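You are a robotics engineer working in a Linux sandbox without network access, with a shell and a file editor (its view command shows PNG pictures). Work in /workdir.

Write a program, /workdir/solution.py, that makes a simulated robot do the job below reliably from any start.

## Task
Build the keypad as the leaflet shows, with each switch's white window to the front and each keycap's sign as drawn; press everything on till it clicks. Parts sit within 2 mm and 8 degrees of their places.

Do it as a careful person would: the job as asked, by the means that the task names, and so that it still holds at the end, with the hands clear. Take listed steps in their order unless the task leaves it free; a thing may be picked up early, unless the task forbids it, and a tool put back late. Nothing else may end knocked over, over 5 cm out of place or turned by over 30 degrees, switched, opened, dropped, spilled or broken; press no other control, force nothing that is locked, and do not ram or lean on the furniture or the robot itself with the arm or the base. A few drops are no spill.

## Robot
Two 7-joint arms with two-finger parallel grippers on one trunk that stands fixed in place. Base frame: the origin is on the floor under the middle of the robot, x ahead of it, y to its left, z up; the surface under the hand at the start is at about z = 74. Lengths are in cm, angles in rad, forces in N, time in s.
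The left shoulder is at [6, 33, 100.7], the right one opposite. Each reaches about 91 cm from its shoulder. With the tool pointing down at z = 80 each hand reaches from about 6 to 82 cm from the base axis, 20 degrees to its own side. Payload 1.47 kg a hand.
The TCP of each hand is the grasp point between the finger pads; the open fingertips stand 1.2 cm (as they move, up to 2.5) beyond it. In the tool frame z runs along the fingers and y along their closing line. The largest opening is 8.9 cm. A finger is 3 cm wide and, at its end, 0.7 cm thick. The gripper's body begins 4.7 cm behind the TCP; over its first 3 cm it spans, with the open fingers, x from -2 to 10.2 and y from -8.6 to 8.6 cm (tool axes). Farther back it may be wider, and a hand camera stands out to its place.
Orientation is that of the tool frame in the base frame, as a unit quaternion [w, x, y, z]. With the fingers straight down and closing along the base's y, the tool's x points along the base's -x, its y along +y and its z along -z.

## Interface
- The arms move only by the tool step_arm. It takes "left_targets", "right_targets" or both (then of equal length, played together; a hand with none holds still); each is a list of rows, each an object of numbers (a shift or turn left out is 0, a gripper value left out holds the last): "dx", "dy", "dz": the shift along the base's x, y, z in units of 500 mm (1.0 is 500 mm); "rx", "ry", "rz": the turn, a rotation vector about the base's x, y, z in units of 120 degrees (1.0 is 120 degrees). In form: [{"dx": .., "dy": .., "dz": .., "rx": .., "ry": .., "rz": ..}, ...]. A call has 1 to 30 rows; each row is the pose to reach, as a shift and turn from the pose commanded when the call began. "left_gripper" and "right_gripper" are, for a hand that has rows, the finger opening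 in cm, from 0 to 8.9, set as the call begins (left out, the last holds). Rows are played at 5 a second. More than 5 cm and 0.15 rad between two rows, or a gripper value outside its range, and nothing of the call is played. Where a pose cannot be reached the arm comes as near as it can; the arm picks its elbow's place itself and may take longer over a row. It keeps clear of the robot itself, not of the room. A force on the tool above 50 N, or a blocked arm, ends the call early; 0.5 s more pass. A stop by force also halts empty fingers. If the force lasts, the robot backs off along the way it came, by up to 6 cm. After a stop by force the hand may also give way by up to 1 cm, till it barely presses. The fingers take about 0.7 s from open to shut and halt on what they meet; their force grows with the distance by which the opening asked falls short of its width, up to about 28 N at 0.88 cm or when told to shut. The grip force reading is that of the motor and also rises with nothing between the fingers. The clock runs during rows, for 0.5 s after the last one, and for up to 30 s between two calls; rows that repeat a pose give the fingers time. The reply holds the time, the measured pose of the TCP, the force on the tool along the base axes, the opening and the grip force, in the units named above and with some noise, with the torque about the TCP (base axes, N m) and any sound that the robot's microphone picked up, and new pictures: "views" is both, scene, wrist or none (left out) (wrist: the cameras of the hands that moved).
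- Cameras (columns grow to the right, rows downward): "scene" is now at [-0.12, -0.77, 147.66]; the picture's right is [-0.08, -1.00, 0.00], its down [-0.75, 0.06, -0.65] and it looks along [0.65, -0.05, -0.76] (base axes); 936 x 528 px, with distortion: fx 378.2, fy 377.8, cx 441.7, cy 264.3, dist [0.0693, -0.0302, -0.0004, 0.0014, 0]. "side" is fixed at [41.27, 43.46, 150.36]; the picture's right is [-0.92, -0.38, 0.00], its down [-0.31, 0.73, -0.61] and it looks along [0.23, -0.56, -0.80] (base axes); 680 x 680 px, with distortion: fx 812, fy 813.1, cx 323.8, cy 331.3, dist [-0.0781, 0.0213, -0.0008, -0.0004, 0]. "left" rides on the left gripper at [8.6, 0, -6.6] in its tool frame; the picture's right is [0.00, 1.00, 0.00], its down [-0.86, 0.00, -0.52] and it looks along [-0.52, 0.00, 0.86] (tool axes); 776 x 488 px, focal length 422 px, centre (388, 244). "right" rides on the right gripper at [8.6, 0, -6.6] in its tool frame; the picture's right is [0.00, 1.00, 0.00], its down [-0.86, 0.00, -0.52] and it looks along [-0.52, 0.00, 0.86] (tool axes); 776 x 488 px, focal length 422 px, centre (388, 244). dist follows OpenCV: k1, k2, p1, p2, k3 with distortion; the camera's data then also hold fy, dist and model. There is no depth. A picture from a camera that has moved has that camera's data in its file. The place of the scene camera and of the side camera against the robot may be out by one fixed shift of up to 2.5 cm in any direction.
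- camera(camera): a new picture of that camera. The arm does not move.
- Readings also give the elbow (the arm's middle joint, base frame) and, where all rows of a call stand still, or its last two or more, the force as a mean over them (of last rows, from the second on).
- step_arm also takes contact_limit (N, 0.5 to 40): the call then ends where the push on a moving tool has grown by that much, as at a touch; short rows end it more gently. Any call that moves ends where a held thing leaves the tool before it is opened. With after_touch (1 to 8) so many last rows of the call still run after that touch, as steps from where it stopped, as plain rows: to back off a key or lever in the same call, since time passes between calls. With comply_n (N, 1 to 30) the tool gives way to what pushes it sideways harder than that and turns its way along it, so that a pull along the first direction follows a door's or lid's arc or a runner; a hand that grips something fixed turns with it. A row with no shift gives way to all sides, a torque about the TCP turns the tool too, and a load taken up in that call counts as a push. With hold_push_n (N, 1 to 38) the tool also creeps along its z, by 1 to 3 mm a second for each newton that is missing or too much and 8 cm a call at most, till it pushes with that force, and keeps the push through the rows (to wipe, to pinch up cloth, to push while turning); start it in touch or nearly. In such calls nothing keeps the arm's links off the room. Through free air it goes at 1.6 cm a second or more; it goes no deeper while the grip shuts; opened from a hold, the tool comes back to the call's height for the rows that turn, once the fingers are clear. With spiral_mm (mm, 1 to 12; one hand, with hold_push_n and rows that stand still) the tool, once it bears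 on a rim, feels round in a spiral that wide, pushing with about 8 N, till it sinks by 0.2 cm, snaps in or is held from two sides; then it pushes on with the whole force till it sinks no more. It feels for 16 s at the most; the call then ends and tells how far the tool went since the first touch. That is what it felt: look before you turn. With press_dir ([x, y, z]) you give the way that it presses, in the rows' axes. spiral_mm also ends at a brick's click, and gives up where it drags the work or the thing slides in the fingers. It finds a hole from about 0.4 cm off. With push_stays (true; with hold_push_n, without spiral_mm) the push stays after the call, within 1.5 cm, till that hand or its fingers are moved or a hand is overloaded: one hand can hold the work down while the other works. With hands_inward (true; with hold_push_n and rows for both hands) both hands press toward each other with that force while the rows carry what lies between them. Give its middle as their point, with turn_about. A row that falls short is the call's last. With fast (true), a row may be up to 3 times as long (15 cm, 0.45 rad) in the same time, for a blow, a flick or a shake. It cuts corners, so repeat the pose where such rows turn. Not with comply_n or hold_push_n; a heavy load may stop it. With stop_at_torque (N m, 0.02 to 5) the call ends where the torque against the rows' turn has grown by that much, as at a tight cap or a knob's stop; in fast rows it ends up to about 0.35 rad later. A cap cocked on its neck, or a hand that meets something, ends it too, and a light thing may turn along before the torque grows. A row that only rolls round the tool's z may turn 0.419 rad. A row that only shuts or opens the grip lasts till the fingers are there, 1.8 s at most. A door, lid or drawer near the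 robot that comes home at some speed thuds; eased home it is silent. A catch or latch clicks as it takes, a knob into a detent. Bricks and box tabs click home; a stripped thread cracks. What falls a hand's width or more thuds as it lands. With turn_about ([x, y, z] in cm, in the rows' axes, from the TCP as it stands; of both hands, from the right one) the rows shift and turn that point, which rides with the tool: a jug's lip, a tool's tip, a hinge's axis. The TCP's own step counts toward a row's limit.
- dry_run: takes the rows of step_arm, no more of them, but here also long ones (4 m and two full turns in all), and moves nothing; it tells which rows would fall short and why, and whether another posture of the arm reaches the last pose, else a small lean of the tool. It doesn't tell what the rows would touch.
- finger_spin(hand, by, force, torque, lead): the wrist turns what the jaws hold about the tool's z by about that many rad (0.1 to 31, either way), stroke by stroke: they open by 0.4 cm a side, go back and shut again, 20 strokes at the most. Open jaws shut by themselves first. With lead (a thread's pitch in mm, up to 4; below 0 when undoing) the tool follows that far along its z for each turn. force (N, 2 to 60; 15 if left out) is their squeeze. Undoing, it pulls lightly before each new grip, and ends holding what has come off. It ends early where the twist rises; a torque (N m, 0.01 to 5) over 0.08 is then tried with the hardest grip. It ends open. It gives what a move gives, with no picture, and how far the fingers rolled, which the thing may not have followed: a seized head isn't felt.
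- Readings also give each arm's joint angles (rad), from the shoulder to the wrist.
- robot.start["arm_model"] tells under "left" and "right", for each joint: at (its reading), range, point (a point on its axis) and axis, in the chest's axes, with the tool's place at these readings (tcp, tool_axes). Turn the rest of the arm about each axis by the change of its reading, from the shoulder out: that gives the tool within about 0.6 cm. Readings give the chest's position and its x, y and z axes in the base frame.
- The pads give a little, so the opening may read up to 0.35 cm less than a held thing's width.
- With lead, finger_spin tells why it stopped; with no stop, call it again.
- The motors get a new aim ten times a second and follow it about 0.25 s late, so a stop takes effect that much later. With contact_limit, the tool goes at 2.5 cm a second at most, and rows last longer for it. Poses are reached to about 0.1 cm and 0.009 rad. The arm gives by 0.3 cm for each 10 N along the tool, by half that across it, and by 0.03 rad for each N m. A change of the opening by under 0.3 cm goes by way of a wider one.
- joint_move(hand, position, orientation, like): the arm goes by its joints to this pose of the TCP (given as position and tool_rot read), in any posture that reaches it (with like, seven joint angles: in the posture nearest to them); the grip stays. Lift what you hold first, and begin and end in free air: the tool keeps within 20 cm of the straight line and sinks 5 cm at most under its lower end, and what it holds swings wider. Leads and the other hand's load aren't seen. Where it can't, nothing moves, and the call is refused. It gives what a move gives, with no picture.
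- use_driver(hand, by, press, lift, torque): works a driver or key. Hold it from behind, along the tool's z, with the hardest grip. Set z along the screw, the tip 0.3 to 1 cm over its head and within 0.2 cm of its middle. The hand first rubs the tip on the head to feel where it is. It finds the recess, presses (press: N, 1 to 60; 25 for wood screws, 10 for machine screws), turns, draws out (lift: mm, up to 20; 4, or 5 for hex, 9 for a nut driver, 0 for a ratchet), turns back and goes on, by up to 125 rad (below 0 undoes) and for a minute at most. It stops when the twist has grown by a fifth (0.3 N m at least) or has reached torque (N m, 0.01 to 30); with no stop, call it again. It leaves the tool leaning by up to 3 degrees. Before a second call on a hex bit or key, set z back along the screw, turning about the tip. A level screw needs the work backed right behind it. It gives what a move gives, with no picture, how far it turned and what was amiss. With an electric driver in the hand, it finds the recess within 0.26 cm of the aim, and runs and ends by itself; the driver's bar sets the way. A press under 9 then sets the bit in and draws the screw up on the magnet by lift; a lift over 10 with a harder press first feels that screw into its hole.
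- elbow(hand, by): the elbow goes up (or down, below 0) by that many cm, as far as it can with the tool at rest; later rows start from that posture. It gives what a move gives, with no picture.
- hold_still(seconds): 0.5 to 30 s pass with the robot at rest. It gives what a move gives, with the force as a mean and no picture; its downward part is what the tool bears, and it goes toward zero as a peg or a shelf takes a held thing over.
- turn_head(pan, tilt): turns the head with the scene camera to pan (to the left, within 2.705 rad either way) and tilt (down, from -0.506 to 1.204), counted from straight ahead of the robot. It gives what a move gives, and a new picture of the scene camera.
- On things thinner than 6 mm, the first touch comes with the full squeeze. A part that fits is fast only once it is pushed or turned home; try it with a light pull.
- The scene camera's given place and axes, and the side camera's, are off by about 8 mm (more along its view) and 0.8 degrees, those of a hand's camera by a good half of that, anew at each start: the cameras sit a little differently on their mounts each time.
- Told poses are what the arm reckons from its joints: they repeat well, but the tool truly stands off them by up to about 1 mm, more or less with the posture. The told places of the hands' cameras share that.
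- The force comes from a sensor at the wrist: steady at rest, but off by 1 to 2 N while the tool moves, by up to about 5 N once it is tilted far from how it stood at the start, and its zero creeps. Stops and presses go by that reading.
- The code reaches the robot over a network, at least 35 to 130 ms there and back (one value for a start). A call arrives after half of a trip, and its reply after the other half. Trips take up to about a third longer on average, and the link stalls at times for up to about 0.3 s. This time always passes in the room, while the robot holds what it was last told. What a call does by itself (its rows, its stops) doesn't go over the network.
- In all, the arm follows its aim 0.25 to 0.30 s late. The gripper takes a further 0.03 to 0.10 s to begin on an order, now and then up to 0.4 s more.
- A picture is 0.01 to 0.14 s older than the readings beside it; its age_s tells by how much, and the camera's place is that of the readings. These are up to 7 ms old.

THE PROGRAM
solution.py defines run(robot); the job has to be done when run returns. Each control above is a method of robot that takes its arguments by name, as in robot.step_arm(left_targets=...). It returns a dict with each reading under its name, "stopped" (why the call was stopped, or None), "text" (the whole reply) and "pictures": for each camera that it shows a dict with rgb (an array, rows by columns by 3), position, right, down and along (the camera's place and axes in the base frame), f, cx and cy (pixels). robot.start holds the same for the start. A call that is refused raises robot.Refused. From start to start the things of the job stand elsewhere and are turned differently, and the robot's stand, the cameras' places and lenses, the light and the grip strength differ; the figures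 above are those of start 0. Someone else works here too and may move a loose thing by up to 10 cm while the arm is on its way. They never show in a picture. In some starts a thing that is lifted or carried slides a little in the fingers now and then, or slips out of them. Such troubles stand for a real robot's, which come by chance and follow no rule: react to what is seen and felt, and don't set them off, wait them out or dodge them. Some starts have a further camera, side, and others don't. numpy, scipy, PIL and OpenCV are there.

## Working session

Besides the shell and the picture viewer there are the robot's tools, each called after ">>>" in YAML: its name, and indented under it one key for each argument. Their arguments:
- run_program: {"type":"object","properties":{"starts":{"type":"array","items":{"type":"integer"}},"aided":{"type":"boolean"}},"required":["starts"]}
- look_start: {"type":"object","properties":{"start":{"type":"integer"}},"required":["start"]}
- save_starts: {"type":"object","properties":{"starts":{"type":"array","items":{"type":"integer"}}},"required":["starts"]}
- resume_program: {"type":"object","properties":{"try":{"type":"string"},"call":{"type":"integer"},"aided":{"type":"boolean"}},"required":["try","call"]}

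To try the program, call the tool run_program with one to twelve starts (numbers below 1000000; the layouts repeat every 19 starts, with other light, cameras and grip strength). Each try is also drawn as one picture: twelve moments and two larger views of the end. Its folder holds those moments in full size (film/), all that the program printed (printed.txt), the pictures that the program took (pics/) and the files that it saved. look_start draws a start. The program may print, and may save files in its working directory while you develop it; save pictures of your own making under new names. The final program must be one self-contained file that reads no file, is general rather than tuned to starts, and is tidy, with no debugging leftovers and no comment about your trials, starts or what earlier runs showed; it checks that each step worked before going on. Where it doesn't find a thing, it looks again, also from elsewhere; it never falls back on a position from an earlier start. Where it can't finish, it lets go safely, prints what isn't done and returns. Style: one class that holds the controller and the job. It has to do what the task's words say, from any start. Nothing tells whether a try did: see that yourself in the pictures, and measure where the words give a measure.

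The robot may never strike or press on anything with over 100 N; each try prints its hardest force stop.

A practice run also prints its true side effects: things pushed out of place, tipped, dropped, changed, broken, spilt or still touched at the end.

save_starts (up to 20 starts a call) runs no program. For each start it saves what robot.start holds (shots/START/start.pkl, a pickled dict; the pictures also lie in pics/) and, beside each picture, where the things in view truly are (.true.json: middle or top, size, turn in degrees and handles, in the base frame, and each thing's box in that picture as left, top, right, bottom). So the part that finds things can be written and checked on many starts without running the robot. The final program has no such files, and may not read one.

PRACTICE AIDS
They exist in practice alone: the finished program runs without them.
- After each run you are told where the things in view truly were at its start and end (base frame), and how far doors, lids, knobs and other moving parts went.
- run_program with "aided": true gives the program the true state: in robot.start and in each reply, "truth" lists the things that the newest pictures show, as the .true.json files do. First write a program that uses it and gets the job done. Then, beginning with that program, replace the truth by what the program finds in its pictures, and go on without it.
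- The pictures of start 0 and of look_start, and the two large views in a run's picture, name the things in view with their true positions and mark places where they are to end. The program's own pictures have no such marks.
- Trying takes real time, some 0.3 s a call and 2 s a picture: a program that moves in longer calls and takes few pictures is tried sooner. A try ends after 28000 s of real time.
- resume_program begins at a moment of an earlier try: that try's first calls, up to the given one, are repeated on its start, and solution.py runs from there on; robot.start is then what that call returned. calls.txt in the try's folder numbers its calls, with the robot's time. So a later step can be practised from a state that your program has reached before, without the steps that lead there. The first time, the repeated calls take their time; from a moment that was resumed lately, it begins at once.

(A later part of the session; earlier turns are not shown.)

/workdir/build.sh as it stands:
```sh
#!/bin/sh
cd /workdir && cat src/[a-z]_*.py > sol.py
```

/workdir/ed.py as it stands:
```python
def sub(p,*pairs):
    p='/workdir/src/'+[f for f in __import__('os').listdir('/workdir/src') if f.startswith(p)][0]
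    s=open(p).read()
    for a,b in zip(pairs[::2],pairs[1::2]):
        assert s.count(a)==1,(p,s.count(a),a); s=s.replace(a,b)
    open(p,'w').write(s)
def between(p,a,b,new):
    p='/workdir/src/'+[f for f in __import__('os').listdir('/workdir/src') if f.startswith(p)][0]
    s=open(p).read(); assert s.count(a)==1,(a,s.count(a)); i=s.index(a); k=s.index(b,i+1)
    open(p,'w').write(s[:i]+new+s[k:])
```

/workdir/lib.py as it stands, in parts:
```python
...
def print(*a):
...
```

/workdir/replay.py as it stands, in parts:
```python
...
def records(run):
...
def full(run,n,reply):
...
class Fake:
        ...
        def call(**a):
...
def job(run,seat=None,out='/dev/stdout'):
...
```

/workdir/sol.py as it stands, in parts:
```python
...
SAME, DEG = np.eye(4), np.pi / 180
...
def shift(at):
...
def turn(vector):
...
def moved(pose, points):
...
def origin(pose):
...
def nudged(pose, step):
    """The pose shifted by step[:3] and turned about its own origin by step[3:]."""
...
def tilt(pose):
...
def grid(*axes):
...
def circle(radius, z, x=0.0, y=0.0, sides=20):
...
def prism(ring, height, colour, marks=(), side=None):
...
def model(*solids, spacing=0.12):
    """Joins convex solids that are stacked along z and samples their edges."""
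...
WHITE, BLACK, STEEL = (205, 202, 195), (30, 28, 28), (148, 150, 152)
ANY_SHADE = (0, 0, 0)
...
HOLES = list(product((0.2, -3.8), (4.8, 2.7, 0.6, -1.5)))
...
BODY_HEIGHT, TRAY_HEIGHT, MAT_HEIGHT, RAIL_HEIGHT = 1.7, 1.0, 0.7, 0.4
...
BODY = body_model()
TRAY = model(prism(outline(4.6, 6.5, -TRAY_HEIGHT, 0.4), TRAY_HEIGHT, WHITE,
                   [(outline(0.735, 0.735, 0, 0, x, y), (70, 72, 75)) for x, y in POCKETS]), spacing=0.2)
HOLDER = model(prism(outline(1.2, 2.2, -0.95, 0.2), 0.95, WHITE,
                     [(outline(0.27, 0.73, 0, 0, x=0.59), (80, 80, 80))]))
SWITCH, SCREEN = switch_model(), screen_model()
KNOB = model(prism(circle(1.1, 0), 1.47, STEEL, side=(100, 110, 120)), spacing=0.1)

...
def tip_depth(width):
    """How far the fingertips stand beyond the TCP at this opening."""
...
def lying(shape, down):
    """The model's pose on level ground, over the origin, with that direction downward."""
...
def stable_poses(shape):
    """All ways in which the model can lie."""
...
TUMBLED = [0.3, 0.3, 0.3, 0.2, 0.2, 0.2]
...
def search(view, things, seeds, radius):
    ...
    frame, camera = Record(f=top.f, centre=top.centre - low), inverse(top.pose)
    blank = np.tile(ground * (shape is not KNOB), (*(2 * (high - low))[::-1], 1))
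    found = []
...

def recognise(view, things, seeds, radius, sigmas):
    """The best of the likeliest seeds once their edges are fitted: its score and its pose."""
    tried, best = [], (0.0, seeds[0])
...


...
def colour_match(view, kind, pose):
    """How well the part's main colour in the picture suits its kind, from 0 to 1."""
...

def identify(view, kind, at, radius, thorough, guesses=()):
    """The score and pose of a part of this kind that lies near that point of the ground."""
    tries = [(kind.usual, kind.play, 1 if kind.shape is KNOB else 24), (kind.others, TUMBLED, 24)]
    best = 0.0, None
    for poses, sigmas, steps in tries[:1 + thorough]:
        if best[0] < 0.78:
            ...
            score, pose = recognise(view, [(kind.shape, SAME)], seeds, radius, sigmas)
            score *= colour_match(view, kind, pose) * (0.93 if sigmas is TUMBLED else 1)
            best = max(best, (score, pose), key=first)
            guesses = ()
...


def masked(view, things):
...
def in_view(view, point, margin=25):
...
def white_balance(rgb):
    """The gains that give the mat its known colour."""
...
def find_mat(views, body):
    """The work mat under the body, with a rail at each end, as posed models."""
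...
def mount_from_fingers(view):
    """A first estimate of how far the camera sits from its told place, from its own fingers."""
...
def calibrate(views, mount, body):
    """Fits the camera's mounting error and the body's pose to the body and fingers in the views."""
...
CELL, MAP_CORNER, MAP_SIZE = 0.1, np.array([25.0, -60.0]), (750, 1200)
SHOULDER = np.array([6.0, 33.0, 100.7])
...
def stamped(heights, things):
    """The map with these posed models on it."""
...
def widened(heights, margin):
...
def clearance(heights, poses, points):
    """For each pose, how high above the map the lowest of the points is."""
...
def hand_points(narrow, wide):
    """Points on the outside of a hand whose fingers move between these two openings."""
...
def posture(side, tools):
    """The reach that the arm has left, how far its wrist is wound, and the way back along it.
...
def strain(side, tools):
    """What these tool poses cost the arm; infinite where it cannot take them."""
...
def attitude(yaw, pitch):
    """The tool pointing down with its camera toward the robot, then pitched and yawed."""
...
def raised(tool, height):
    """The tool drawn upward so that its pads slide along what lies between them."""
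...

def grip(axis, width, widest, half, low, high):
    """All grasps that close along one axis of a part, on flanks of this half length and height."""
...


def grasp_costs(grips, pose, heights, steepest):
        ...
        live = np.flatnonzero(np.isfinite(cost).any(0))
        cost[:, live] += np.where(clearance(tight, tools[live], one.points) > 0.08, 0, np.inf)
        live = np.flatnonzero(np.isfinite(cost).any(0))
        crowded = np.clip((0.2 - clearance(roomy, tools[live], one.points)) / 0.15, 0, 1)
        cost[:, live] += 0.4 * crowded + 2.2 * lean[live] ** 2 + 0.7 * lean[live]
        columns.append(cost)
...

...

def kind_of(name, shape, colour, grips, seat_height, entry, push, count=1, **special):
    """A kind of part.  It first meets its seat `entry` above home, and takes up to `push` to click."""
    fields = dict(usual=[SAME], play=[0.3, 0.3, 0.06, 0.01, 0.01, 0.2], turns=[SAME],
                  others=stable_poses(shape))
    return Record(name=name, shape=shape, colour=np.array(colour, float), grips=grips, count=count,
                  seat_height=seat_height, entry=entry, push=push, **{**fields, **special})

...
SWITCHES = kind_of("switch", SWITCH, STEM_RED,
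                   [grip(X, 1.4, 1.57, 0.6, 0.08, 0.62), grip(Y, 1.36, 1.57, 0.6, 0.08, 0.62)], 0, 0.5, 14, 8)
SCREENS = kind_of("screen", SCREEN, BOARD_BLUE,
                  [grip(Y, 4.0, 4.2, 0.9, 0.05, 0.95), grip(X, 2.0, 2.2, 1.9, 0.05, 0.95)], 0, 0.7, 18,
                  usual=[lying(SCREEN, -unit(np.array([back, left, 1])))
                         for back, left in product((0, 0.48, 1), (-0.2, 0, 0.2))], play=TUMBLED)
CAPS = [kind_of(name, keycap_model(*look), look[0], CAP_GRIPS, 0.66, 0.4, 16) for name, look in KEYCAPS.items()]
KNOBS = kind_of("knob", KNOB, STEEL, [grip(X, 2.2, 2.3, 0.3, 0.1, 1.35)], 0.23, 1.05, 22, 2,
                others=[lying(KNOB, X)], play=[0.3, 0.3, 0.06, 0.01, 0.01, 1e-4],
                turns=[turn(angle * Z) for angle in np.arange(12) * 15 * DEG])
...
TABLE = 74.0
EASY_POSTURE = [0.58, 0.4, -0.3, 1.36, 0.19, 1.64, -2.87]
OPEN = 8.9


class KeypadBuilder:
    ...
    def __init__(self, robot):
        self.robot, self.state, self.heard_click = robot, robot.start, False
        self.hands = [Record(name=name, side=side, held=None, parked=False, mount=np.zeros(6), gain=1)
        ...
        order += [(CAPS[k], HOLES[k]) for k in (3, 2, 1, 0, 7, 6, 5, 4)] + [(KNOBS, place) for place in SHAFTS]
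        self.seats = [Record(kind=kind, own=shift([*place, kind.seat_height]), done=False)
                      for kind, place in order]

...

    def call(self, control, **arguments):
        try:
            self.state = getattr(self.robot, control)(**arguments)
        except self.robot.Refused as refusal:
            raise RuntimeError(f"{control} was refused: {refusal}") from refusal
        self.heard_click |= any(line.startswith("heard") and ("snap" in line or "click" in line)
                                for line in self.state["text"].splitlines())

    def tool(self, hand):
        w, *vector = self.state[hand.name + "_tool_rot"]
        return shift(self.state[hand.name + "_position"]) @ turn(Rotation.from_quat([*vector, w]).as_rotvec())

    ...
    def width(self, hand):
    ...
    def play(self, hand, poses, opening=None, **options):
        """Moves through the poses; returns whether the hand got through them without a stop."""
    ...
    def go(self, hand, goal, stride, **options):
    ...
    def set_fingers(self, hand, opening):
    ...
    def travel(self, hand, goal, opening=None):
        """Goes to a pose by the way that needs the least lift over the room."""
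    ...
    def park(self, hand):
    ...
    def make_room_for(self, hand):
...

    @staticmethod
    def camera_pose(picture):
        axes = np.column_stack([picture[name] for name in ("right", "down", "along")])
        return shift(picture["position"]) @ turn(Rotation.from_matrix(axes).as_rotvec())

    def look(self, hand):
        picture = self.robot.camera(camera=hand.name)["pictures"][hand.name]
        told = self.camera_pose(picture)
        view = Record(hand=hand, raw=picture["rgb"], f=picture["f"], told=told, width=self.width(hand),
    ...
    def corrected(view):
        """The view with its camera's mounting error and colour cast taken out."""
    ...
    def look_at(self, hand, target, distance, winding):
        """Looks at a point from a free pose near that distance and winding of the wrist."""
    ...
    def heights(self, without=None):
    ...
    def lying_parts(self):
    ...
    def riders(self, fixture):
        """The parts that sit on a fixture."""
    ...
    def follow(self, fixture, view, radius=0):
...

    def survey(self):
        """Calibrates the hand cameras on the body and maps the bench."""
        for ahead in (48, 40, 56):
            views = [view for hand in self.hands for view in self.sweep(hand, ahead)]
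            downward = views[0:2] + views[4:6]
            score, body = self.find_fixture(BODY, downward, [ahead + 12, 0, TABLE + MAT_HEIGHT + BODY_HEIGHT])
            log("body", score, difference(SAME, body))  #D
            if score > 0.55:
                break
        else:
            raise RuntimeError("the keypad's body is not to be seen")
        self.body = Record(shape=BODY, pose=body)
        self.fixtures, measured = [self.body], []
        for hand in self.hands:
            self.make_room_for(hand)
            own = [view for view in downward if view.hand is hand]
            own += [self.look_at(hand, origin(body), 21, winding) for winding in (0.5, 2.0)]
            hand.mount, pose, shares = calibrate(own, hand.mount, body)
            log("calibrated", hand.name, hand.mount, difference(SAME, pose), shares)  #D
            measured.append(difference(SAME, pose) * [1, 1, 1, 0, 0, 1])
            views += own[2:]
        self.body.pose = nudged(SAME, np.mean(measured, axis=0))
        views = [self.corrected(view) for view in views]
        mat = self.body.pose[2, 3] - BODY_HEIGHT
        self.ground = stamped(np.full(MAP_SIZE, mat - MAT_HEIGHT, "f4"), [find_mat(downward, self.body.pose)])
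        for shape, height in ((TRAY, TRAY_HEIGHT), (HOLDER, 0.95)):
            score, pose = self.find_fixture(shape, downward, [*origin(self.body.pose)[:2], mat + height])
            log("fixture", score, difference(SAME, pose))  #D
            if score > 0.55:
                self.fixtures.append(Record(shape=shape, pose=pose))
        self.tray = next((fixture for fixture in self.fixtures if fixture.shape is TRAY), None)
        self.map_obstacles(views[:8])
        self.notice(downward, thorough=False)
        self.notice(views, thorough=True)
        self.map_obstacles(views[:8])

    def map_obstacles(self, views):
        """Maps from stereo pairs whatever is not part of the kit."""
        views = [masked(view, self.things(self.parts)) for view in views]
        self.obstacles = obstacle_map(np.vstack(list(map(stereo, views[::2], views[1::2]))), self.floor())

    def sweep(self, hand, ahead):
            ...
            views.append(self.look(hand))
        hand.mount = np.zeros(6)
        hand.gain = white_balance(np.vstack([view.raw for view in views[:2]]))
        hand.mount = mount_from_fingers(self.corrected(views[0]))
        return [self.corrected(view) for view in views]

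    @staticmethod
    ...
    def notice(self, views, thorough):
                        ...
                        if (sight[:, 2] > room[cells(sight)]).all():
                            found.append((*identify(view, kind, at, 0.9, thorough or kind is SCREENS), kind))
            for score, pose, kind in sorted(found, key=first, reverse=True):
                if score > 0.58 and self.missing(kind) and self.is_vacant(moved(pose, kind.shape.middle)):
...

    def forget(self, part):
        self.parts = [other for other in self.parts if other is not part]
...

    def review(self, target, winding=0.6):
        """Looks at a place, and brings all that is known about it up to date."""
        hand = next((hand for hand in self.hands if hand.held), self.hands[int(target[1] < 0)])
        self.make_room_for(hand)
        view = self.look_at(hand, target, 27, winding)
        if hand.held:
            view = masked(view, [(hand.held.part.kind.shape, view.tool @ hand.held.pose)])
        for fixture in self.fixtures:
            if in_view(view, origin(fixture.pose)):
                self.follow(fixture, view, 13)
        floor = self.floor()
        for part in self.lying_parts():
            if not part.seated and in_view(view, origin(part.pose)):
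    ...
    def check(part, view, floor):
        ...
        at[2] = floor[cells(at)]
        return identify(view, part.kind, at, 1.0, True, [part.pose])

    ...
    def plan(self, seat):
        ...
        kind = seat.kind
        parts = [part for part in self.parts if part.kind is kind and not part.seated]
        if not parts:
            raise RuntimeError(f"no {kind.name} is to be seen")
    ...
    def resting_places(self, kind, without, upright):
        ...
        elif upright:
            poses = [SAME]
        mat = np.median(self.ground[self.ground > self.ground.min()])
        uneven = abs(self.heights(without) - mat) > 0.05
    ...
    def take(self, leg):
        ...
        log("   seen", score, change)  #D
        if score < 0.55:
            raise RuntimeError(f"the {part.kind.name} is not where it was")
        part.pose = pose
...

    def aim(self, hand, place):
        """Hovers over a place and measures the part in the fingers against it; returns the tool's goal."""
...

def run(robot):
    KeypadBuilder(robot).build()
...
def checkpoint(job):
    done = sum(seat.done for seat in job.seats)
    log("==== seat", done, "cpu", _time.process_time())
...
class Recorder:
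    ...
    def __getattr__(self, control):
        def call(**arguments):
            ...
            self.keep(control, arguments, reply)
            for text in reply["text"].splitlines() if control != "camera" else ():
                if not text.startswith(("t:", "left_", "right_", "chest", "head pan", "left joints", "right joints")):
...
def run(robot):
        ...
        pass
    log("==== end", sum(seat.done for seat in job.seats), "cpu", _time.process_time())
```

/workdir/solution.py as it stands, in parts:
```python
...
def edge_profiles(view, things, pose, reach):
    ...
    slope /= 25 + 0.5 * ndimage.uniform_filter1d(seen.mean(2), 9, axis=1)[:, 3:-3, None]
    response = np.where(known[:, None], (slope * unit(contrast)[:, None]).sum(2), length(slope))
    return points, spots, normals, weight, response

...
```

View /workdir/v/a.png

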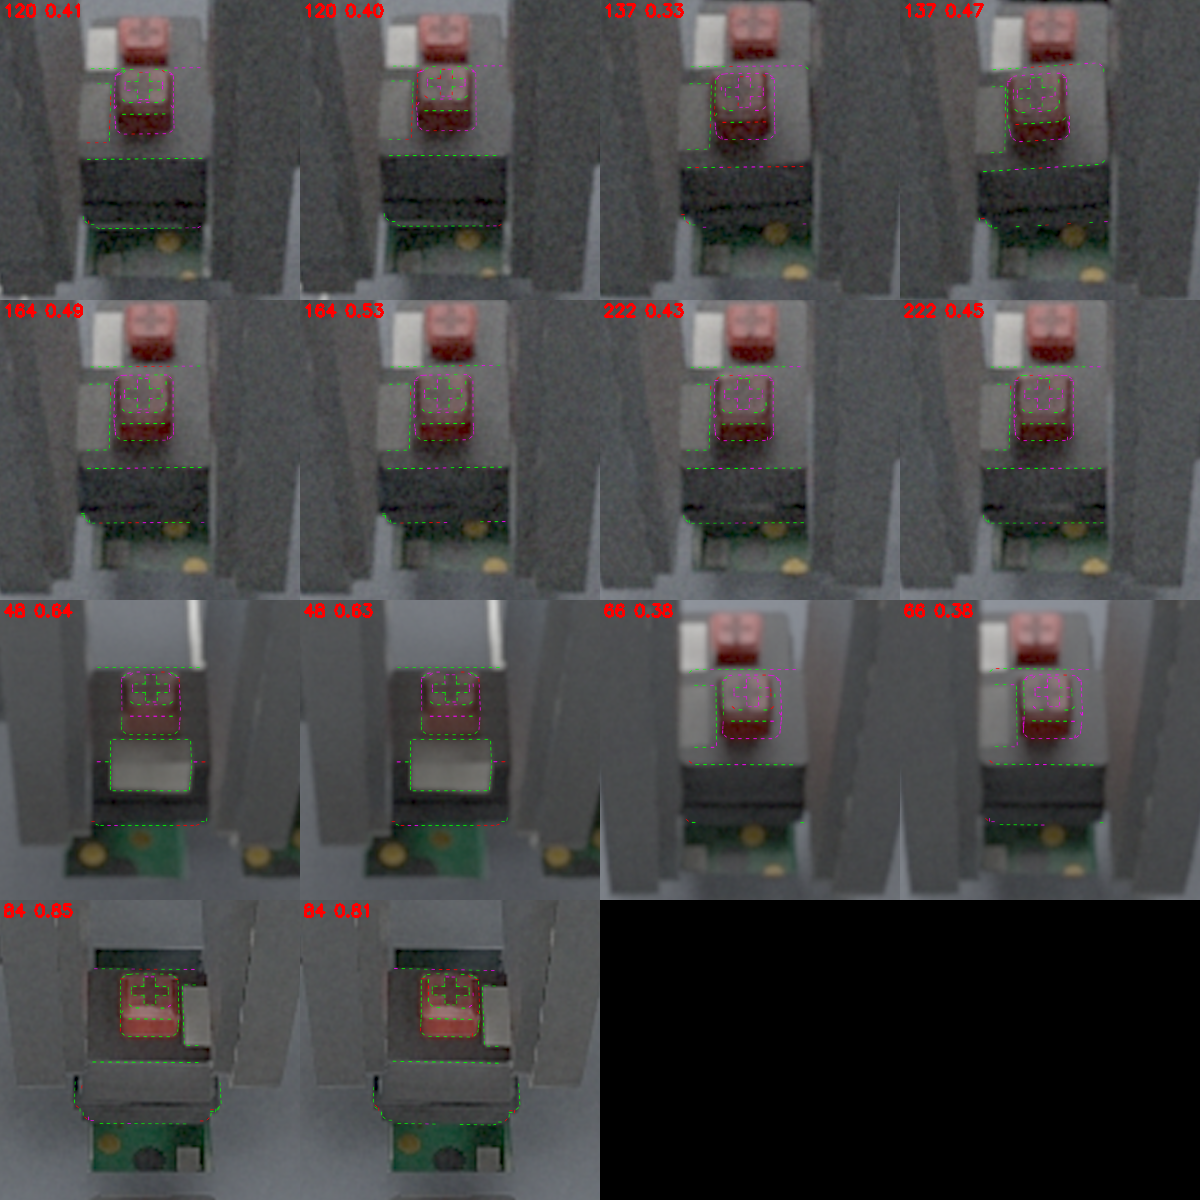

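```bash
cd /workdir; python - <<'E'
from ed import *
sub('c','''    response = np.where(known[:, None], (slope * unit(contrast)[:, None]).sum(2), length(slope))
''','''    tint = contrast - contrast.mean(1, keepdims=True)
    as_drawn = (slope * unit(contrast)[:, None]).sum(2)
    in_any_light = 3 * (slope * unit(tint)[:, None]).sum(2) * (length(tint) > 35)[:, None]
    response = np.minimum(length(slope), np.where(known[:, None], np.maximum(as_drawn, in_any_light), np.inf))
''')
E
./build.sh; cat > t_hand0.py <<'E'
import replay, sol, pickle, importlib.util, numpy as np
from types import SimpleNamespace as Record
out=[]
spec=importlib.util.spec_from_file_location('old','/workdir/solution.py'); old=importlib.util.module_from_spec(spec); spec.loader.exec_module(old)
for run,seats in (('runs/010_start11',(4,5,6,7)),('runs/010_start0',(1,2,3,4,17,18)),('runs/010_start17',(0,1,2,17))):
  for seat in seats:
    got=[]
    def spy(views,things,pose,sigmas,reaches=(6,3,2),axes=old.SAME,f0=old.__dict__.setdefault('fit0',old.fit)):
        if axes is not old.SAME: got.append((old.DEV.calls,views[0],things[0][0] is old.KNOB,pose))
        return f0(views,things,pose,sigmas,reaches,axes)
    replay.sol=old; old.fit=spy
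    j=replay.job(run,seat,'/dev/null'); old.DEV.seats=seat+1
    try: j.build()
    except SystemError: pass
    for n,v,k,p in got[:1]+got[3:4]:
        out.append((n,Record(**{**vars(v),'hand':None}),k,p))
pickle.dump(out,open('inhand.pkl','wb'))
E
python t_hand0.py; cat > t_hand.py <<'E'
import pickle,cv2; from sol import *; from vdev import overlay; from tools import sheet
ims=[];lab=[]
for n,v,k,pose in pickle.load(open('inhand.pkl','rb')):
    things=[(KNOB if k else SWITCH,SAME)]
    P,s=fit([v],things,pose,[0.12, 0.05, 0.12, 0.06, 0.08, 0.02],(20,8,3,3,2),v.tool)
    print(n,round(s,2),difference(inverse(v.tool)@pose,inverse(v.tool)@P),v.width)
    ims.append(cv2.resize(overlay(v,things,P,k=5,gam=.5),(300,300))); lab.append('%d %.2f'%(n,s))
sheet(ims,5,'v/a.png',lab)
E
python t_hand.py
```

```text
the switch does not sit in the fingers as it should; looking again
the knob is not where it was; looking again
the knob is not where it was; looking again
the knob is not where it was; looking again
the knob is not where it was; looking again
The keypad is built.
103 0.78 [-0.017 -0.005 -0.004  0.003  0.012 -0.001] 1.36
120 0.68 [-0.021 -0.003 -0.026 -0.01   0.043  0.001] 1.41
137 0.62 [-0.057  0.013 -0.063  0.044  0.029 -0.001] 1.47
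164 0.72 [-0.03  -0.009 -0.026 -0.001  0.009 -0.002] 1.47
222 0.7 [-0.041 -0.005 -0.039 -0.002  0.011  0.   ] 1.41
66 0.61 [-0.026 -0.001 -0.017 -0.001 -0.001 -0.   ] 1.39
84 0.81 [ 0.1   -0.006  0.081 -0.023 -0.001  0.001] 1.39
103 0.58 [-0.008  0.002 -0.002  0.003 -0.001  0.001] 1.39
122 0.67 [-0.025  0.001 -0.    -0.007  0.004  0.002] 1.37
391 0.8 [-0.033 -0.004 -0.017  0.006  0.003 -0.   ] 2.11
431 0.82 [ 0.014 -0.011  0.022  0.001 -0.012 -0.   ] 2.11
36 0.84 [-0.016 -0.01  -0.01  -0.003  0.004 -0.001] 1.35
54 0.81 [-0.034 -0.003 -0.004 -0.018  0.004  0.   ] 1.4
72 0.79 [-0.067 -0.004 -0.033 -0.011  0.004 -0.   ] 1.4
336 0.75 [-0.037 -0.005 -0.005 -0.009 -0.002 -0.   ] 2.13
```

View /workdir/v/a.png

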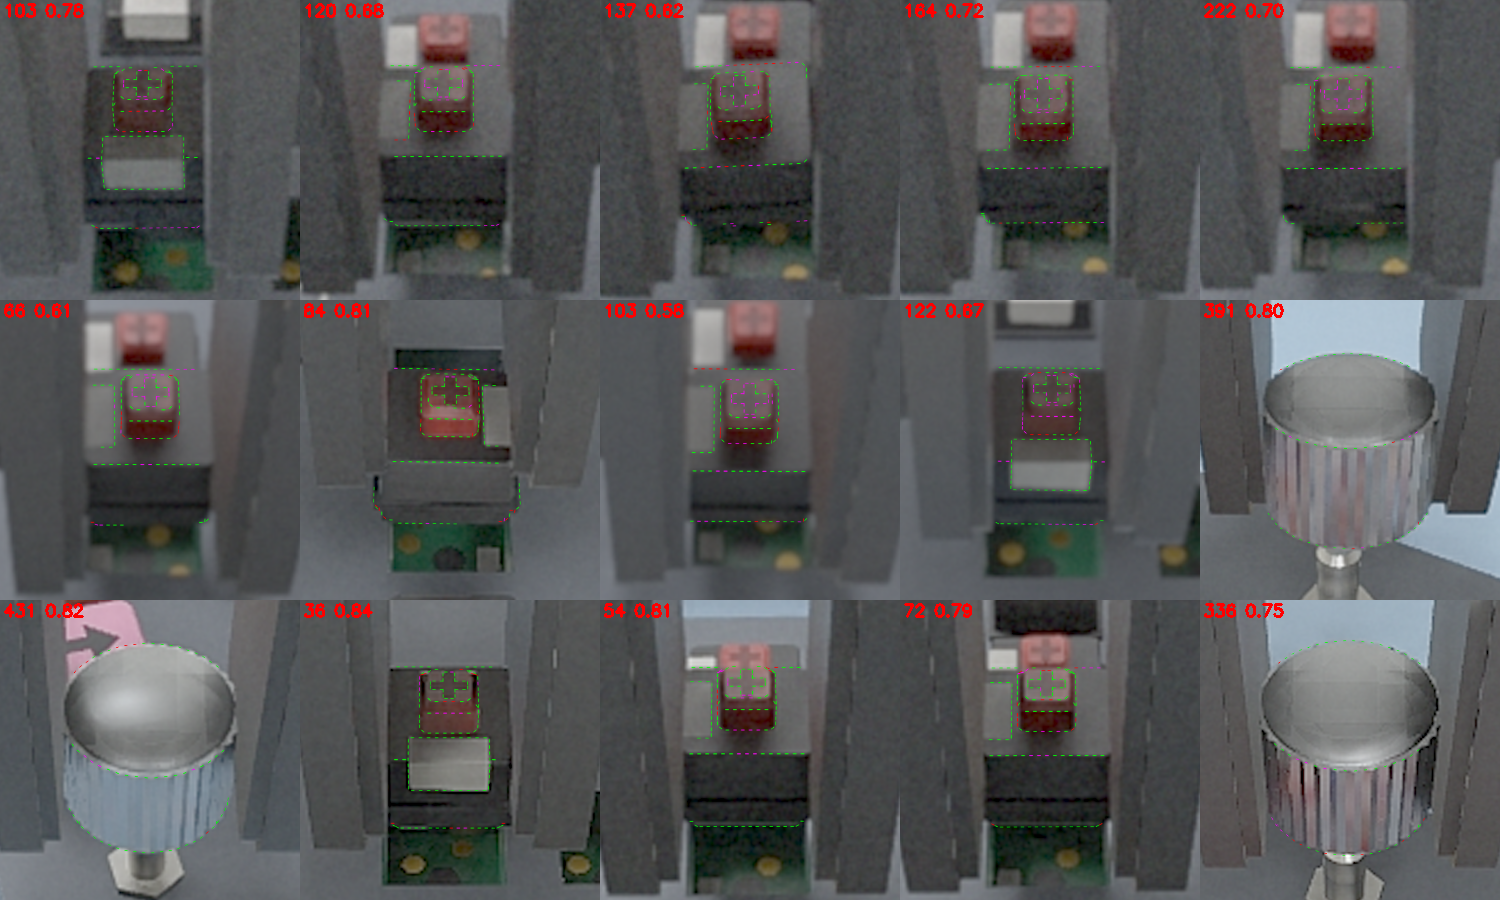

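```bash
cd /workdir; python - <<'E'
import replay
R=replay.records('runs/010_start17')
print(R[149][2].keys(), R[149][2]['text'][:300])
E
python - <<'E'
from ed import *
sub('b','KNOB = model(prism(circle(1.1, 0), 1.47, STEEL, side=(100, 110, 120)), spacing=0.1)','KNOB = model(prism(circle(1.1, 0), 1.47, STEEL, side=ANY_SHADE), spacing=0.1)')
sub('d','blank = np.tile(ground * (shape is not KNOB), (*(2 * (high - low))[::-1], 1))','blank = np.tile(ground + 500 * (shape is KNOB), (*(2 * (high - low))[::-1], 1))',
 '''            score *= colour_match(view, kind, pose) * (0.93 if sigmas is TUMBLED else 1)
''','''            score *= colour_match(view, kind, pose) * (1 if poses is kind.usual else 0.93)
''','''    best = 0.0, None
''','''    best = 0.0, shift(at)
''','def identify(view, kind, at, radius, thorough, guesses=()):','def identify(view, kind, at, thorough, guesses=()):',
'seeds, radius, sigmas)\n            score *=','seeds, 0.5 + 0.4 * kind.shape.radius, sigmas)\n            score *=')
sub('e','''clearance(tight, tools[live], one.points) > 0.08''','''clearance(tight, tools[live], one.points) > 0.1''',
 '''crowded = np.clip((0.2 - clearance(roomy, tools[live], one.points)) / 0.15, 0, 1)
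        cost[:, live] += 0.4 * crowded''','''crowded = np.clip((0.28 - clearance(roomy, tools[live], one.points)) / 0.18, 0, 1)
        cost[:, live] += 0.6 * crowded''',
 'def kind_of(name, shape, colour, grips, seat_height, entry, push, count=1, **special):\n    """A kind of part.  It first meets its seat `entry` above home, and takes up to `push` to click."""',
 'def kind_of(name, shape, colour, grips, seat_height, entry, count=1, **special):\n    """A kind of part.  Its home is `seat_height` over the plate; it meets its seat `entry` above that."""',
 'entry=entry, push=push, ','entry=entry, ','0, 0.5, 14, 8)','0, 0.5, 8)','0, 0.7, 18,','0, 0.7,','0.66, 0.4, 16)','0.6, 0.42)','0.23, 1.05, 22, 2,','0.27, 1.0, 2,',
 'others=stable_poses(shape))','others=stable_poses(shape), rest=SAME)',
 'for back, left in product((0, 0.48, 1), (-0.2, 0, 0.2))], play=TUMBLED)','for back, left in product((0, 0.48, 1), (-0.2, 0, 0.2))],\n                  play=TUMBLED, rest=lying(SCREEN, -unit(np.array([0.48, 0, 1]))))',
 'def grip(axis','''def fingertip_poses(point):
    """Tool poses in which a corner of the shut fingertips bears on a point from above."""
    tools = []
    for yaw, pitch in DEG * grid(np.arange(0, 360, 15), [-30, -20, -10, 10, 20, 30]):
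        tool = attitude(yaw, pitch)
        tools.append(shift(point - moved(tool, [-1.3 * np.sign(pitch), 0, tip_depth(0)])) @ tool)
    return np.array(tools)


def grip(axis''')
sub('f','''self.robot, self.state, self.heard_click = robot, robot.start, False''','''self.robot, self.state, self.snaps = robot, robot.start, 0''',
 'self.seats = [Record(kind=kind, own=shift([*place, kind.seat_height]), done=False)\n                      for kind, place in order]','self.seats = [Record(kind=kind, own=shift([*place, kind.seat_height]), part=None) for kind, place in order]',
 '''        picture = self.robot.camera(camera=hand.name)["pictures"][hand.name]
''','''        self.call("camera", camera=hand.name)
        picture = self.state["pictures"][hand.name]
''',
 '''identify(view, kind, at, 0.9, thorough or kind is SCREENS), kind))''','''identify(view, kind, at, thorough or kind is SCREENS), kind))''',
 'identify(view, part.kind, at, 1.0, True, [part.pose])','identify(view, part.kind, at, True, [part.pose])',
 '''            poses = [SAME]
''','''            poses = [kind.rest]
''',
 '''        parts = [part for part in self.parts if part.kind is kind and not part.seated]
        if not parts:''','''        parts = self.loose(kind, self.riders(self.body)) or self.loose(kind, self.parts)
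        if not parts:''',
 '''    def forget(self, part):''','''    @staticmethod
    def loose(kind, parts):
        return [part for part in parts if part.kind is kind and not part.seated]

    def forget(self, part):''',
 'if score < 0.55:\n            raise RuntimeError(f"the {part.kind.name} is not','if score < 0.45:\n            raise RuntimeError(f"the {part.kind.name} is not')
between('f','    def call(self, control','    def tool(self','''    def call(self, control, **arguments):
        """Uses a control, and keeps count of the parts that snapped in and did not pop out again."""
        try:
            reply = getattr(self.robot, control)(**arguments)
        except self.robot.Refused as refusal:
            raise RuntimeError(f"{control} was refused: {refusal}") from refusal
        self.state = {**self.state, **reply}
        heard = " ".join(line for line in reply["text"].splitlines() if line.startswith("heard"))
        self.snaps += heard.count("snap") - heard.count("pop")

''')
between('f','    def aim(self','def run(robot)','''    def measure_hold(self, hand, view):
        """Finds how the part sits in the fingers, where it may have swung or slid."""
        held, best = hand.held, (0.0, SAME)
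        for swing, slide in product((0, -0.3, 0.3, -0.6, 0.6), (0, 0.35)):
            if best[0] < 0.55:
                guess = view.tool @ nudged(held.pose, np.array([0, 0, slide, 0, swing, 0]))
                pose, share = fit([view], [(held.part.kind.shape, SAME)], guess,
                                  [0.12, 0.05, 0.12, 0.06, 0.08, 0.02], (20, 8, 3, 3, 2), view.tool)
                best = max(best, (share - 0.08 * bool(swing or slide), inverse(view.tool) @ pose), key=first)
        log("   in hand", best[0], difference(held.pose, best[1]), "w", self.width(hand))  #D
        if best[0] > 0.4:
            held.pose = best[1]
        return best[0] > 0.4

    def aim(self, hand, place):
        """Hovers over a place and measures the held part against it; returns the tool's goal."""
        held, kind = hand.held, hand.held.part.kind
        hover = shift((kind.entry + 0.9) * Z)
        goal = self.place_on(place.base, place.own).pose @ inverse(held.pose)
        for _ in range(4):
            if length(difference(self.tool(hand), hover @ goal)[:3]) > 1.5:
                self.travel(hand, hover @ goal)
            else:
                self.go(hand, hover @ goal, 0.8)
            view = self.look(hand)
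            if not self.measure_hold(hand, view) and place.base:
                raise RuntimeError(f"the {kind.name} does not sit in the fingers as it should")
            if place.base and not self.follow(place.base, masked(view, [(kind.shape, view.tool @ held.pose)])):
                raise RuntimeError(f"the place for the {kind.name} is not where it was")
            goal = self.place_on(place.base, place.own).pose @ inverse(held.pose)
            room = clearance(self.heights(held.part), goal[None], held.grip.points)[0]
            if place.base and (room < -0.2 or posture(hand.side, hover @ goal)[0] < 0.2):
                raise RuntimeError(f"the {kind.name} cannot be put in with this hold")
            off = difference(hover @ goal, view.tool)
            if length(off[:2]) < 0.35 and length(off[3:]) < 3 * DEG:
                break
        return goal

    def press(self, hand, goal, entry, push):
        """Lowers the tool toward its goal till a part snaps or it pushes that hard, then eases off.

        In touch it gives way sideways and makes up for the arm's bending outward.  Returns how
        far above the goal the tool got.
        """
        rest, snaps, bent = self.force(hand), self.snaps, np.zeros(3)
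        self.go(hand, shift((entry + 0.4) * Z) @ goal, 0.5)
        for _ in range(30):
            tool, force = self.tool(hand), self.force(hand) - rest
            above = tool[2, 3] - goal[2, 3]
            log("      press", difference(goal, tool), force, "CLICK" * (self.snaps > snaps))  #D
            if self.snaps > snaps or force[2] > push or above < -0.8:
                break
            if length(force) < 1.2 and above > entry - 0.1:
                self.play(hand, [shift((above - 0.25) * Z) @ goal])
            else:
                inward = unit(SHOULDER[:2] * [1, hand.side] - tool[:2, 3]) * 0.08 * (force[2] > 1.5)
                step = np.r_[0.05 * force[:2] + inward, -0.25]
                self.play(hand, [shift(step) @ tool])
                bent += step + origin(tool) - origin(self.tool(hand))
        self.play(hand, [shift(-bent) @ self.tool(hand)])
        log("      eased", difference(goal, self.tool(hand)), self.force(hand) - rest, bent)  #D
        return above

    def put(self, hand, place):
        """Lowers the held part into its place, trying beside it if it stays on the rim, and lets go."""
        held, entry = hand.held, hand.held.part.kind.entry
        for aside in (0 * X, X, -X, Y, -Y):
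            goal, snaps = shift(0.1 * aside) @ self.aim(hand, place), self.snaps
            above = self.press(hand, goal, entry, 7 if place.base is self.body else 2)
            if above < entry - 0.17 or self.snaps > snaps or not place.base:
                break
            self.go(hand, shift((entry + 0.9) * Z) @ goal, 0.5)
        else:
            raise RuntimeError(f"the {held.part.kind.name} would not go in")
        held.part.pose, hand.held = self.place_on(place.base, place.own).pose, None
        self.set_fingers(hand, held.grip.opening - 0.1)
        log("      let go", difference(goal, self.tool(hand)), self.force(hand), self.width(hand))  #D
        self.go(hand, raised(self.tool(hand), 3.0), 1.0)

    def set_down(self, hand, anywhere):
        """Puts the held part in the best place that its present grasp allows."""
        held, kind = hand.held, hand.held.part.kind
        places = [place for upright in (True, False) for place in self.resting_places(kind, held.part, upright)
                  if not (anywhere and place.base)]
        poses = np.array([place.pose for place in places])
        tools = poses @ inverse(held.pose)
        cost = strain(hand.side, tools) + 3 * (1 + tools[:, 2, 2]) - poses[:, 2, 2]
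        cost += 10 * np.maximum(-clearance(widened(self.heights(held.part), 0.1), tools, held.grip.points), 0)
        self.put(hand, places[np.argmin(cost)])

    def free_hands(self):
        for hand, anywhere in product(self.hands, (False, True)):
            if hand.held:
                with suppress(RuntimeError):
                    self.set_down(hand, anywhere)

    def thumb(self, part, push):
        """Presses on the top of a part with the shut fingertips."""
        tools = fingertip_poses(origin(part.pose) + part.kind.shape.points[:, 2].max() * Z)
        room = clearance(widened(self.heights(part), 0.1), tools, hand_points(0, 0))
        costs = np.array([strain(hand.side, tools) + hand.parked + 4 * (1 + tools[:, 2, 2])
                          + 8 * np.maximum(0.25 - room, 0) for hand in self.hands])
        arm, best = np.unravel_index(np.argmin(costs), costs.shape)
        hand, hover = self.hands[arm], shift(2.5 * Z) @ tools[best]
        self.make_room_for(hand)
        self.travel(hand, hover, 0)
        was = origin(part.pose)
        self.follow(self.body, self.look(hand))
        self.press(hand, shift(origin(part.pose) - was) @ tools[best], part.kind.entry, push)
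        self.go(hand, hover, 1.0)

    # ------------------------------------------------------------ the job

    def misfit(self, part, seat):
        """How far a part is from its seat: sideways, upward and in its turn."""
        home = self.body.pose @ seat.own
        off = difference(home, part.pose)
        return np.array([length(off[:2]), off[2], tilt(part.pose) if part.kind is KNOBS else length(off[3:])])

    def occupant(self, seat):
        """The loose part that stands in a seat the right way round, if any."""
        return next((part for part in self.loose(seat.kind, self.parts)
                     if (self.misfit(part, seat) < [0.4, seat.kind.entry + 0.1, 20 * DEG]).all()), None)

    def secure(self, seat, part):
        """Makes sure that the part in a seat has snapped in, if need be by pressing it again."""
        wanted = 1 + sum(other.seated for other in self.parts)
        for push in (12, 20, 28):
            if self.snaps >= wanted:
                break
            self.review(origin(part.pose))
            if self.occupant(seat) is not part:
                raise RuntimeError(f"the {part.kind.name} did not stay in its seat")
            self.thumb(part, push)
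        if self.snaps < wanted:
            self.review(origin(part.pose))
            if self.occupant(seat) is not part or self.misfit(part, seat)[1] > 0.15:
                return False
        self.snaps = wanted
        seat.part, part.seated, part.pose = part, True, self.body.pose @ seat.own
        return True

    def fill(self, seat):
        """Brings a part to a seat and snaps it in; after any trouble it looks again and plans anew."""
        for _ in range(14):
            leg = None
            try:
                self.free_hands()
                if not self.loose(seat.kind, self.parts):
                    self.search_for(seat.kind)
                if self.occupant(seat) and self.secure(seat, self.occupant(seat)):
                    return True
                leg = self.plan(seat)
                if self.take(leg):
                    self.put(leg.hand, leg.end)
            except RuntimeError as trouble:
                print(f"{trouble}; looking again")
                log("TROUBLE", trouble)  #D
                with suppress(RuntimeError):
                    self.recover(seat, leg)
        return False

    def recover(self, seat, leg):
        if leg:
            hand, tool = leg.hand, self.tool(leg.hand)
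            self.failed_tools.append((hand, tool))
            self.go(hand, raised(tool, 2.5), 1.0)
            self.review(np.r_[moved(tool, tip_depth(2) * Z)[:2], TABLE + 1.5], 0.6 + 0.7 * (len(self.failed_tools) % 3))
        else:
            self.parts = [part for part in self.parts if part.kind is not seat.kind or part.seated]
            self.survey()

    def build(self):
        try:
            if not self.body:  #D
                self.survey()  #D
            #F self.survey()
            for seat in self.seats:
                if seat.part:  #D
                    continue  #D
                checkpoint(self)  #D
                if not self.fill(seat):
                    break
        except RuntimeError as trouble:
            print(trouble)
        self.free_hands()
        for hand in self.hands:
            with suppress(RuntimeError):
                self.park(hand)
        left = [seat.kind.name for seat in self.seats if not seat.part]
        print("Not fitted: " + ", ".join(left) if left else "The keypad is built.")


''')
sub('z','done = sum(seat.done for seat in job.seats)','done = sum(bool(seat.part) for seat in job.seats)','sum(seat.done for seat in job.seats), "cpu"','sum(bool(seat.part) for seat in job.seats), "cpu"','if control != "camera" else ():','if control != "camera" or "heard" in reply["text"] else ():')
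E
```

```text
dict_keys(['stopped', 'text', 'taken', 'pictures']) taken
```

```bash
cd /workdir; python - <<'E'
from ed import *
between('f','    def survey(self):','    def map_obstacles','''    def survey(self):
        """Finds the body, calibrates the hand cameras on it, and maps the bench."""
        for ahead in (48, 40, 56):
            views = [view for hand in self.hands for view in self.sweep(hand, ahead)]
            for hand, own in zip(self.hands, (views[:2], views[4:6])):
                hand.mount, hand.gain = np.zeros(6), white_balance(np.vstack([view.raw for view in own]))
                hand.mount = mount_from_fingers(self.corrected(own[0]))
            downward = [self.corrected(view) for view in views[:2] + views[4:6]]
            score, body = self.find_fixture(BODY, downward, [ahead + 12, 0, TABLE + MAT_HEIGHT + BODY_HEIGHT])
            log("body", score, difference(SAME, body))  #D
            if score > 0.55:
                break
        else:
            raise RuntimeError("the keypad's body is not to be seen")
        self.body, measured = Record(shape=BODY, pose=body), []
        self.fixtures = [self.body]
        for hand in self.hands:
            self.make_room_for(hand)
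            own = [view for view in downward if view.hand is hand]
            own += [self.look_at(hand, origin(body), 21, winding) for winding in (0.5, 2.0)]
            hand.mount, pose, shares = calibrate(own, hand.mount, body)
            log("calibrated", hand.name, hand.mount, difference(SAME, pose), shares)  #D
            measured.append(difference(SAME, pose) * [1, 1, 1, 0, 0, 1])
            views += own[2:]
        self.body.pose = nudged(SAME, np.mean(measured, axis=0))
        self.map_bench([self.corrected(view) for view in views])

    def map_bench(self, views):
        """Finds the mat, the tray, the screen's holder, the parts and what is in the way."""
        downward, mat = views[:2] + views[4:6], self.body.pose[2, 3] - BODY_HEIGHT
        self.ground = stamped(np.full(MAP_SIZE, mat - MAT_HEIGHT, "f4"), [find_mat(downward, self.body.pose)])
        self.fixtures = [self.body]
        for shape, height in ((TRAY, TRAY_HEIGHT), (HOLDER, 0.95)):
            score, pose = self.find_fixture(shape, downward, [*origin(self.body.pose)[:2], mat + height])
            log("fixture", score, difference(SAME, pose))  #D
            if score > 0.55:
                self.fixtures.append(Record(shape=shape, pose=pose))
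        self.tray = next((fixture for fixture in self.fixtures if fixture.shape is TRAY), None)
        self.map_obstacles(views[:8])
        self.notice(downward, thorough=False)
        self.notice(views, thorough=True)
        self.map_obstacles(views[:8])

''')
sub('f','''        hand.mount = np.zeros(6)
        hand.gain = white_balance(np.vstack([view.raw for view in views[:2]]))
        hand.mount = mount_from_fingers(self.corrected(views[0]))
        return [self.corrected(view) for view in views]
''','''        return views
''','''                            found.append((*identify(view, kind, at, thorough or kind is SCREENS), kind))
''','''                            score, pose = identify(view, kind, at, thorough or kind is SCREENS)
                            whole = in_view(view, origin(pose), int(12 * kind.shape.radius))
                            found.append((score, pose, kind, score + 0.15 * whole))
''','''            for score, pose, kind in sorted(found, key=first, reverse=True):''','''            for score, pose, kind, _ in sorted(found, key=itemgetter(3), reverse=True):''',
'''        hand = next((hand for hand in self.hands if hand.held), self.hands[int(target[1] < 0)])
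        self.make_room_for(hand)
        view = self.look_at(hand, target, 27, winding)
        if hand.held:
            view = masked(view, [(hand.held.part.kind.shape, view.tool @ hand.held.pose)])
        for fixture in self.fixtures:
            if in_view(view, origin(fixture.pose)):
                self.follow(fixture, view, 13)
        floor = self.floor()
''','''        view, floor = self.overlook(target, 27, winding), self.floor()
''','''    def review(self, target, winding=0.6):''','''    def overlook(self, target, distance, winding):
        """Looks at a place with the nearer hand and follows the fixtures that it sees."""
        hand = next((hand for hand in self.hands if hand.held), self.hands[int(target[1] < 0)])
        self.make_room_for(hand)
        view = self.look_at(hand, target, distance, winding)
        if hand.held:
            view = masked(view, [(hand.held.part.kind.shape, view.tool @ hand.held.pose)])
        for fixture in self.fixtures:
            if in_view(view, origin(fixture.pose)):
                self.follow(fixture, view, 13)
        return view

    def review(self, target, winding=0.6):''',
'self.seats = [Record(kind=kind, own=shift([*place, kind.seat_height]), part=None) for kind, place in order]','self.seats = [Record(kind=kind, own=shift([*place, kind.seat_height]), done=False) for kind, place in order]')
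between('f','    def misfit(self','def run(robot)','''    def misfit(self, seat, pose):
        """How far a pose is from a seat: sideways, upward and in its turn."""
        off = difference(self.body.pose @ seat.own, pose)
        return np.array([length(off[:2]), off[2], tilt(pose) if seat.kind is KNOBS else length(off[3:])])

    def shows(self, view, seat, limits):
        """Whether the view shows the right part in a seat, within these limits of misfit."""
        pose, share = fit([view], [(seat.kind.shape, SAME)], self.body.pose @ seat.own,
                          [0.05, 0.05, 0.4, 0.05, 0.05, 0.1], (10, 5, 3, 2))
        log("   seat shows", seat.kind.name, share, self.misfit(seat, pose))  #D
        return share > 0.4 and (self.misfit(seat, pose) < limits).all()

    def secure(self, seat, part):
        """Sees to it that the part standing in a seat has snapped in, and none beside it has popped."""
        seated = sorted((other for other in self.parts if other.seated),
                        key=lambda other: length(origin(other.pose) - origin(part.pose)))
        for target, push in [(part, 12), (part, 20), *product(seated[:3], [12]), (part, 28), (None, 0)]:
            if self.snaps > len(seated):
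                break
            limits = [0.4, seat.kind.entry + 0.15, 20 * DEG] if target else TOLERANCE
            if not self.shows(self.overlook(origin(part.pose), 19, 0.6), seat, limits):
                self.forget(part)
                self.review(origin(part.pose))
                return
            if target:
                self.thumb(target, push)
        self.snaps = len(seated) + 1
        part.pose, part.seated, seat.done = self.body.pose @ seat.own, True, True

    def fill(self, seat):
        """Makes one move toward filling a seat."""
        self.free_hands()
        if not self.loose(seat.kind, self.parts):
            self.search_for(seat.kind)
        leg = self.plan(seat)
        try:
            if not self.take(leg):
                return
            self.put(leg.hand, leg.end)
        except RuntimeError as trouble:
            print(f"{trouble}; looking again")
            log("TROUBLE", trouble)  #D
            self.back_off(leg.hand)
        for part in self.loose(seat.kind, self.lying_parts()):
            if (self.misfit(seat, part.pose) < [0.4, seat.kind.entry + 0.1, 20 * DEG]).all():
                self.secure(seat, part)

    def back_off(self, hand):
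        """Leaves a pose that gave trouble, so that later plans shun it, and looks at the place."""
        tool = self.tool(hand)
        self.failed_tools.append((hand, tool))
        self.go(hand, raised(tool, 2.5), 1.0)
        self.review(np.r_[moved(tool, 2.4 * Z)[:2], TABLE + 1.5], 0.6 + 0.7 * ((len(self.failed_tools) - 1) % 3))

    def start_over(self, kind):
        """Forgets the loose parts of a kind and maps the bench anew."""
        self.free_hands()
        for part in self.loose(kind, self.lying_parts()):
            self.forget(part)
        self.overlook(origin(self.body.pose), 27, 0.6)
        for hand in self.hands:
            self.park(hand)
        self.map_bench([view for hand in self.hands for view in self.sweep(hand, self.body.pose[0, 3] - 15)])

    def assemble(self):
        if not self.body:  #D
            self.survey()  #D
        #F self.survey()
        for seat in self.seats:
            if seat.done:  #D
                continue  #D
            checkpoint(self)  #D
            patience = 20
            while not seat.done and patience > 0:
                try:
                    patience -= 1
                    self.fill(seat)
                except RuntimeError as trouble:
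                    print(f"{trouble}; mapping the bench again")
                    log("BIG TROUBLE", trouble)  #D
                    patience -= 4
                    with suppress(RuntimeError):
                        self.start_over(seat.kind)
            if not seat.done:
                raise RuntimeError(f"the {seat.kind.name} could not be fitted")
        view = self.overlook(origin(self.body.pose), 21, 0.6)
        for seat in self.seats[len(HOLES):]:
            seat.done = self.shows(view, seat, TOLERANCE)

    def build(self):
        try:
            self.assemble()
        except RuntimeError as trouble:
            print(trouble)
        self.free_hands()
        for hand in self.hands:
            with suppress(RuntimeError):
                self.park(hand)
        left = [seat.kind.name for seat in self.seats if not seat.done]
        print("Not in place: " + ", ".join(left) if left else "The keypad is built.")


''')
sub('f','OPEN = 8.9\n','OPEN = 8.9\nTOLERANCE = [0.2, 0.2, 8 * DEG]\n')
sub('z','done = sum(bool(seat.part) for seat in job.seats)','done = sum(seat.done for seat in job.seats)','sum(bool(seat.part) for seat in job.seats), "cpu"','sum(seat.done for seat in job.seats), "cpu"')
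E
./build.sh; python -m pyflakes sol.py 2>/dev/null | head; python t_surv.py runs/010_start17 runs/010_start0 2>&1 | head -50
```

```text
runs/010_start17 [] ['  28   37.7    noticed screen 0.85 [66.84 11.75 75.19 0.039 -0.39 0.16]\n', '  28   37.7    noticed knob 0.86 [49.08 -6.14 74.69 0.002 0.000 -0.000]\n', '  28   37.7    noticed knob 0.85 [72.06 -27.02 74.69 0.001 0.001 -0.000]\n']
runs/010_start0 [] ['  28   38.5    noticed screen 0.76 [57.46 19.58 75.43 0.38 -0.49 0.60]\n', '  28   38.5    noticed knob 0.88 [75.07 -4.07 74.71 -0.000 0.001 -0.000]\n', '  28   38.5    noticed knob 0.81 [50.59 -14.61 74.01 -0.001 -0.001 0.000]\n']
         5432806 function calls (5432587 primitive calls) in 109.861 seconds

   Ordered by: cumulative time
   List reduced from 421 to 22 due to restriction <22>

   ncalls  tottime  percall  cumtime  percall filename:lineno(function)
        1    0.001    0.001  109.861  109.861 /workdir/sol.py:1060(survey)
        1    0.002    0.002   97.586   97.586 /workdir/sol.py:1087(map_bench)
      226    0.070    0.000   91.540    0.405 /workdir/sol.py:499(recognise)
      721    1.992    0.003   69.069    0.096 /workdir/sol.py:468(search)
        2    0.159    0.079   65.215   32.608 /workdir/sol.py:1129(notice)
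      198    0.029    0.000   58.447    0.295 /workdir/sol.py:559(identify)
    10168    0.065    0.000   53.154    0.005 /workdir/sol.py:458(likeness_map)
    10168   50.396    0.005   50.396    0.005 {matchTemplate}
5641/5422    0.021    0.000   34.249    0.006 {built-in method builtins.max}
        3    0.000    0.000   34.238   11.413 /workdir/sol.py:1122(find_fixture)
       15    0.001    0.000   34.229    2.282 /workdir/sol.py:1125(<genexpr>)
     1010    1.380    0.001   26.862    0.027 /workdir/sol.py:385(align)
      990    0.030    0.000   21.777    0.022 /workdir/sol.py:414(fit)
     2114    1.756    0.001   16.157    0.008 /workdir/sol.py:361(edge_targets)
     2114    2.856    0.001   13.479    0.006 /workdir/sol.py:304(edge_profiles)
    58474    0.572    0.000    8.216    0.000 /workdir/sol.py:397(misses)
    12994    2.195    0.000    7.656    0.001 /workdir/sol.py:285(paint)
   152749    6.182    0.000    6.182    0.000 {method 'reduce' of 'numpy.ufunc' objects}
       44    0.765    0.017    5.262    0.120 /workdir/sol.py:525(blobs)
      733    0.105    0.000    5.029    0.007 /workdir/sol.py:431(overhead)
    12000    1.449    0.000    4.157    0.000 /workdir/sol.py:453(hue)
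    58410    0.230    0.000    3.858    0.000 /workdir/sol.py:422(<lambda>)
```

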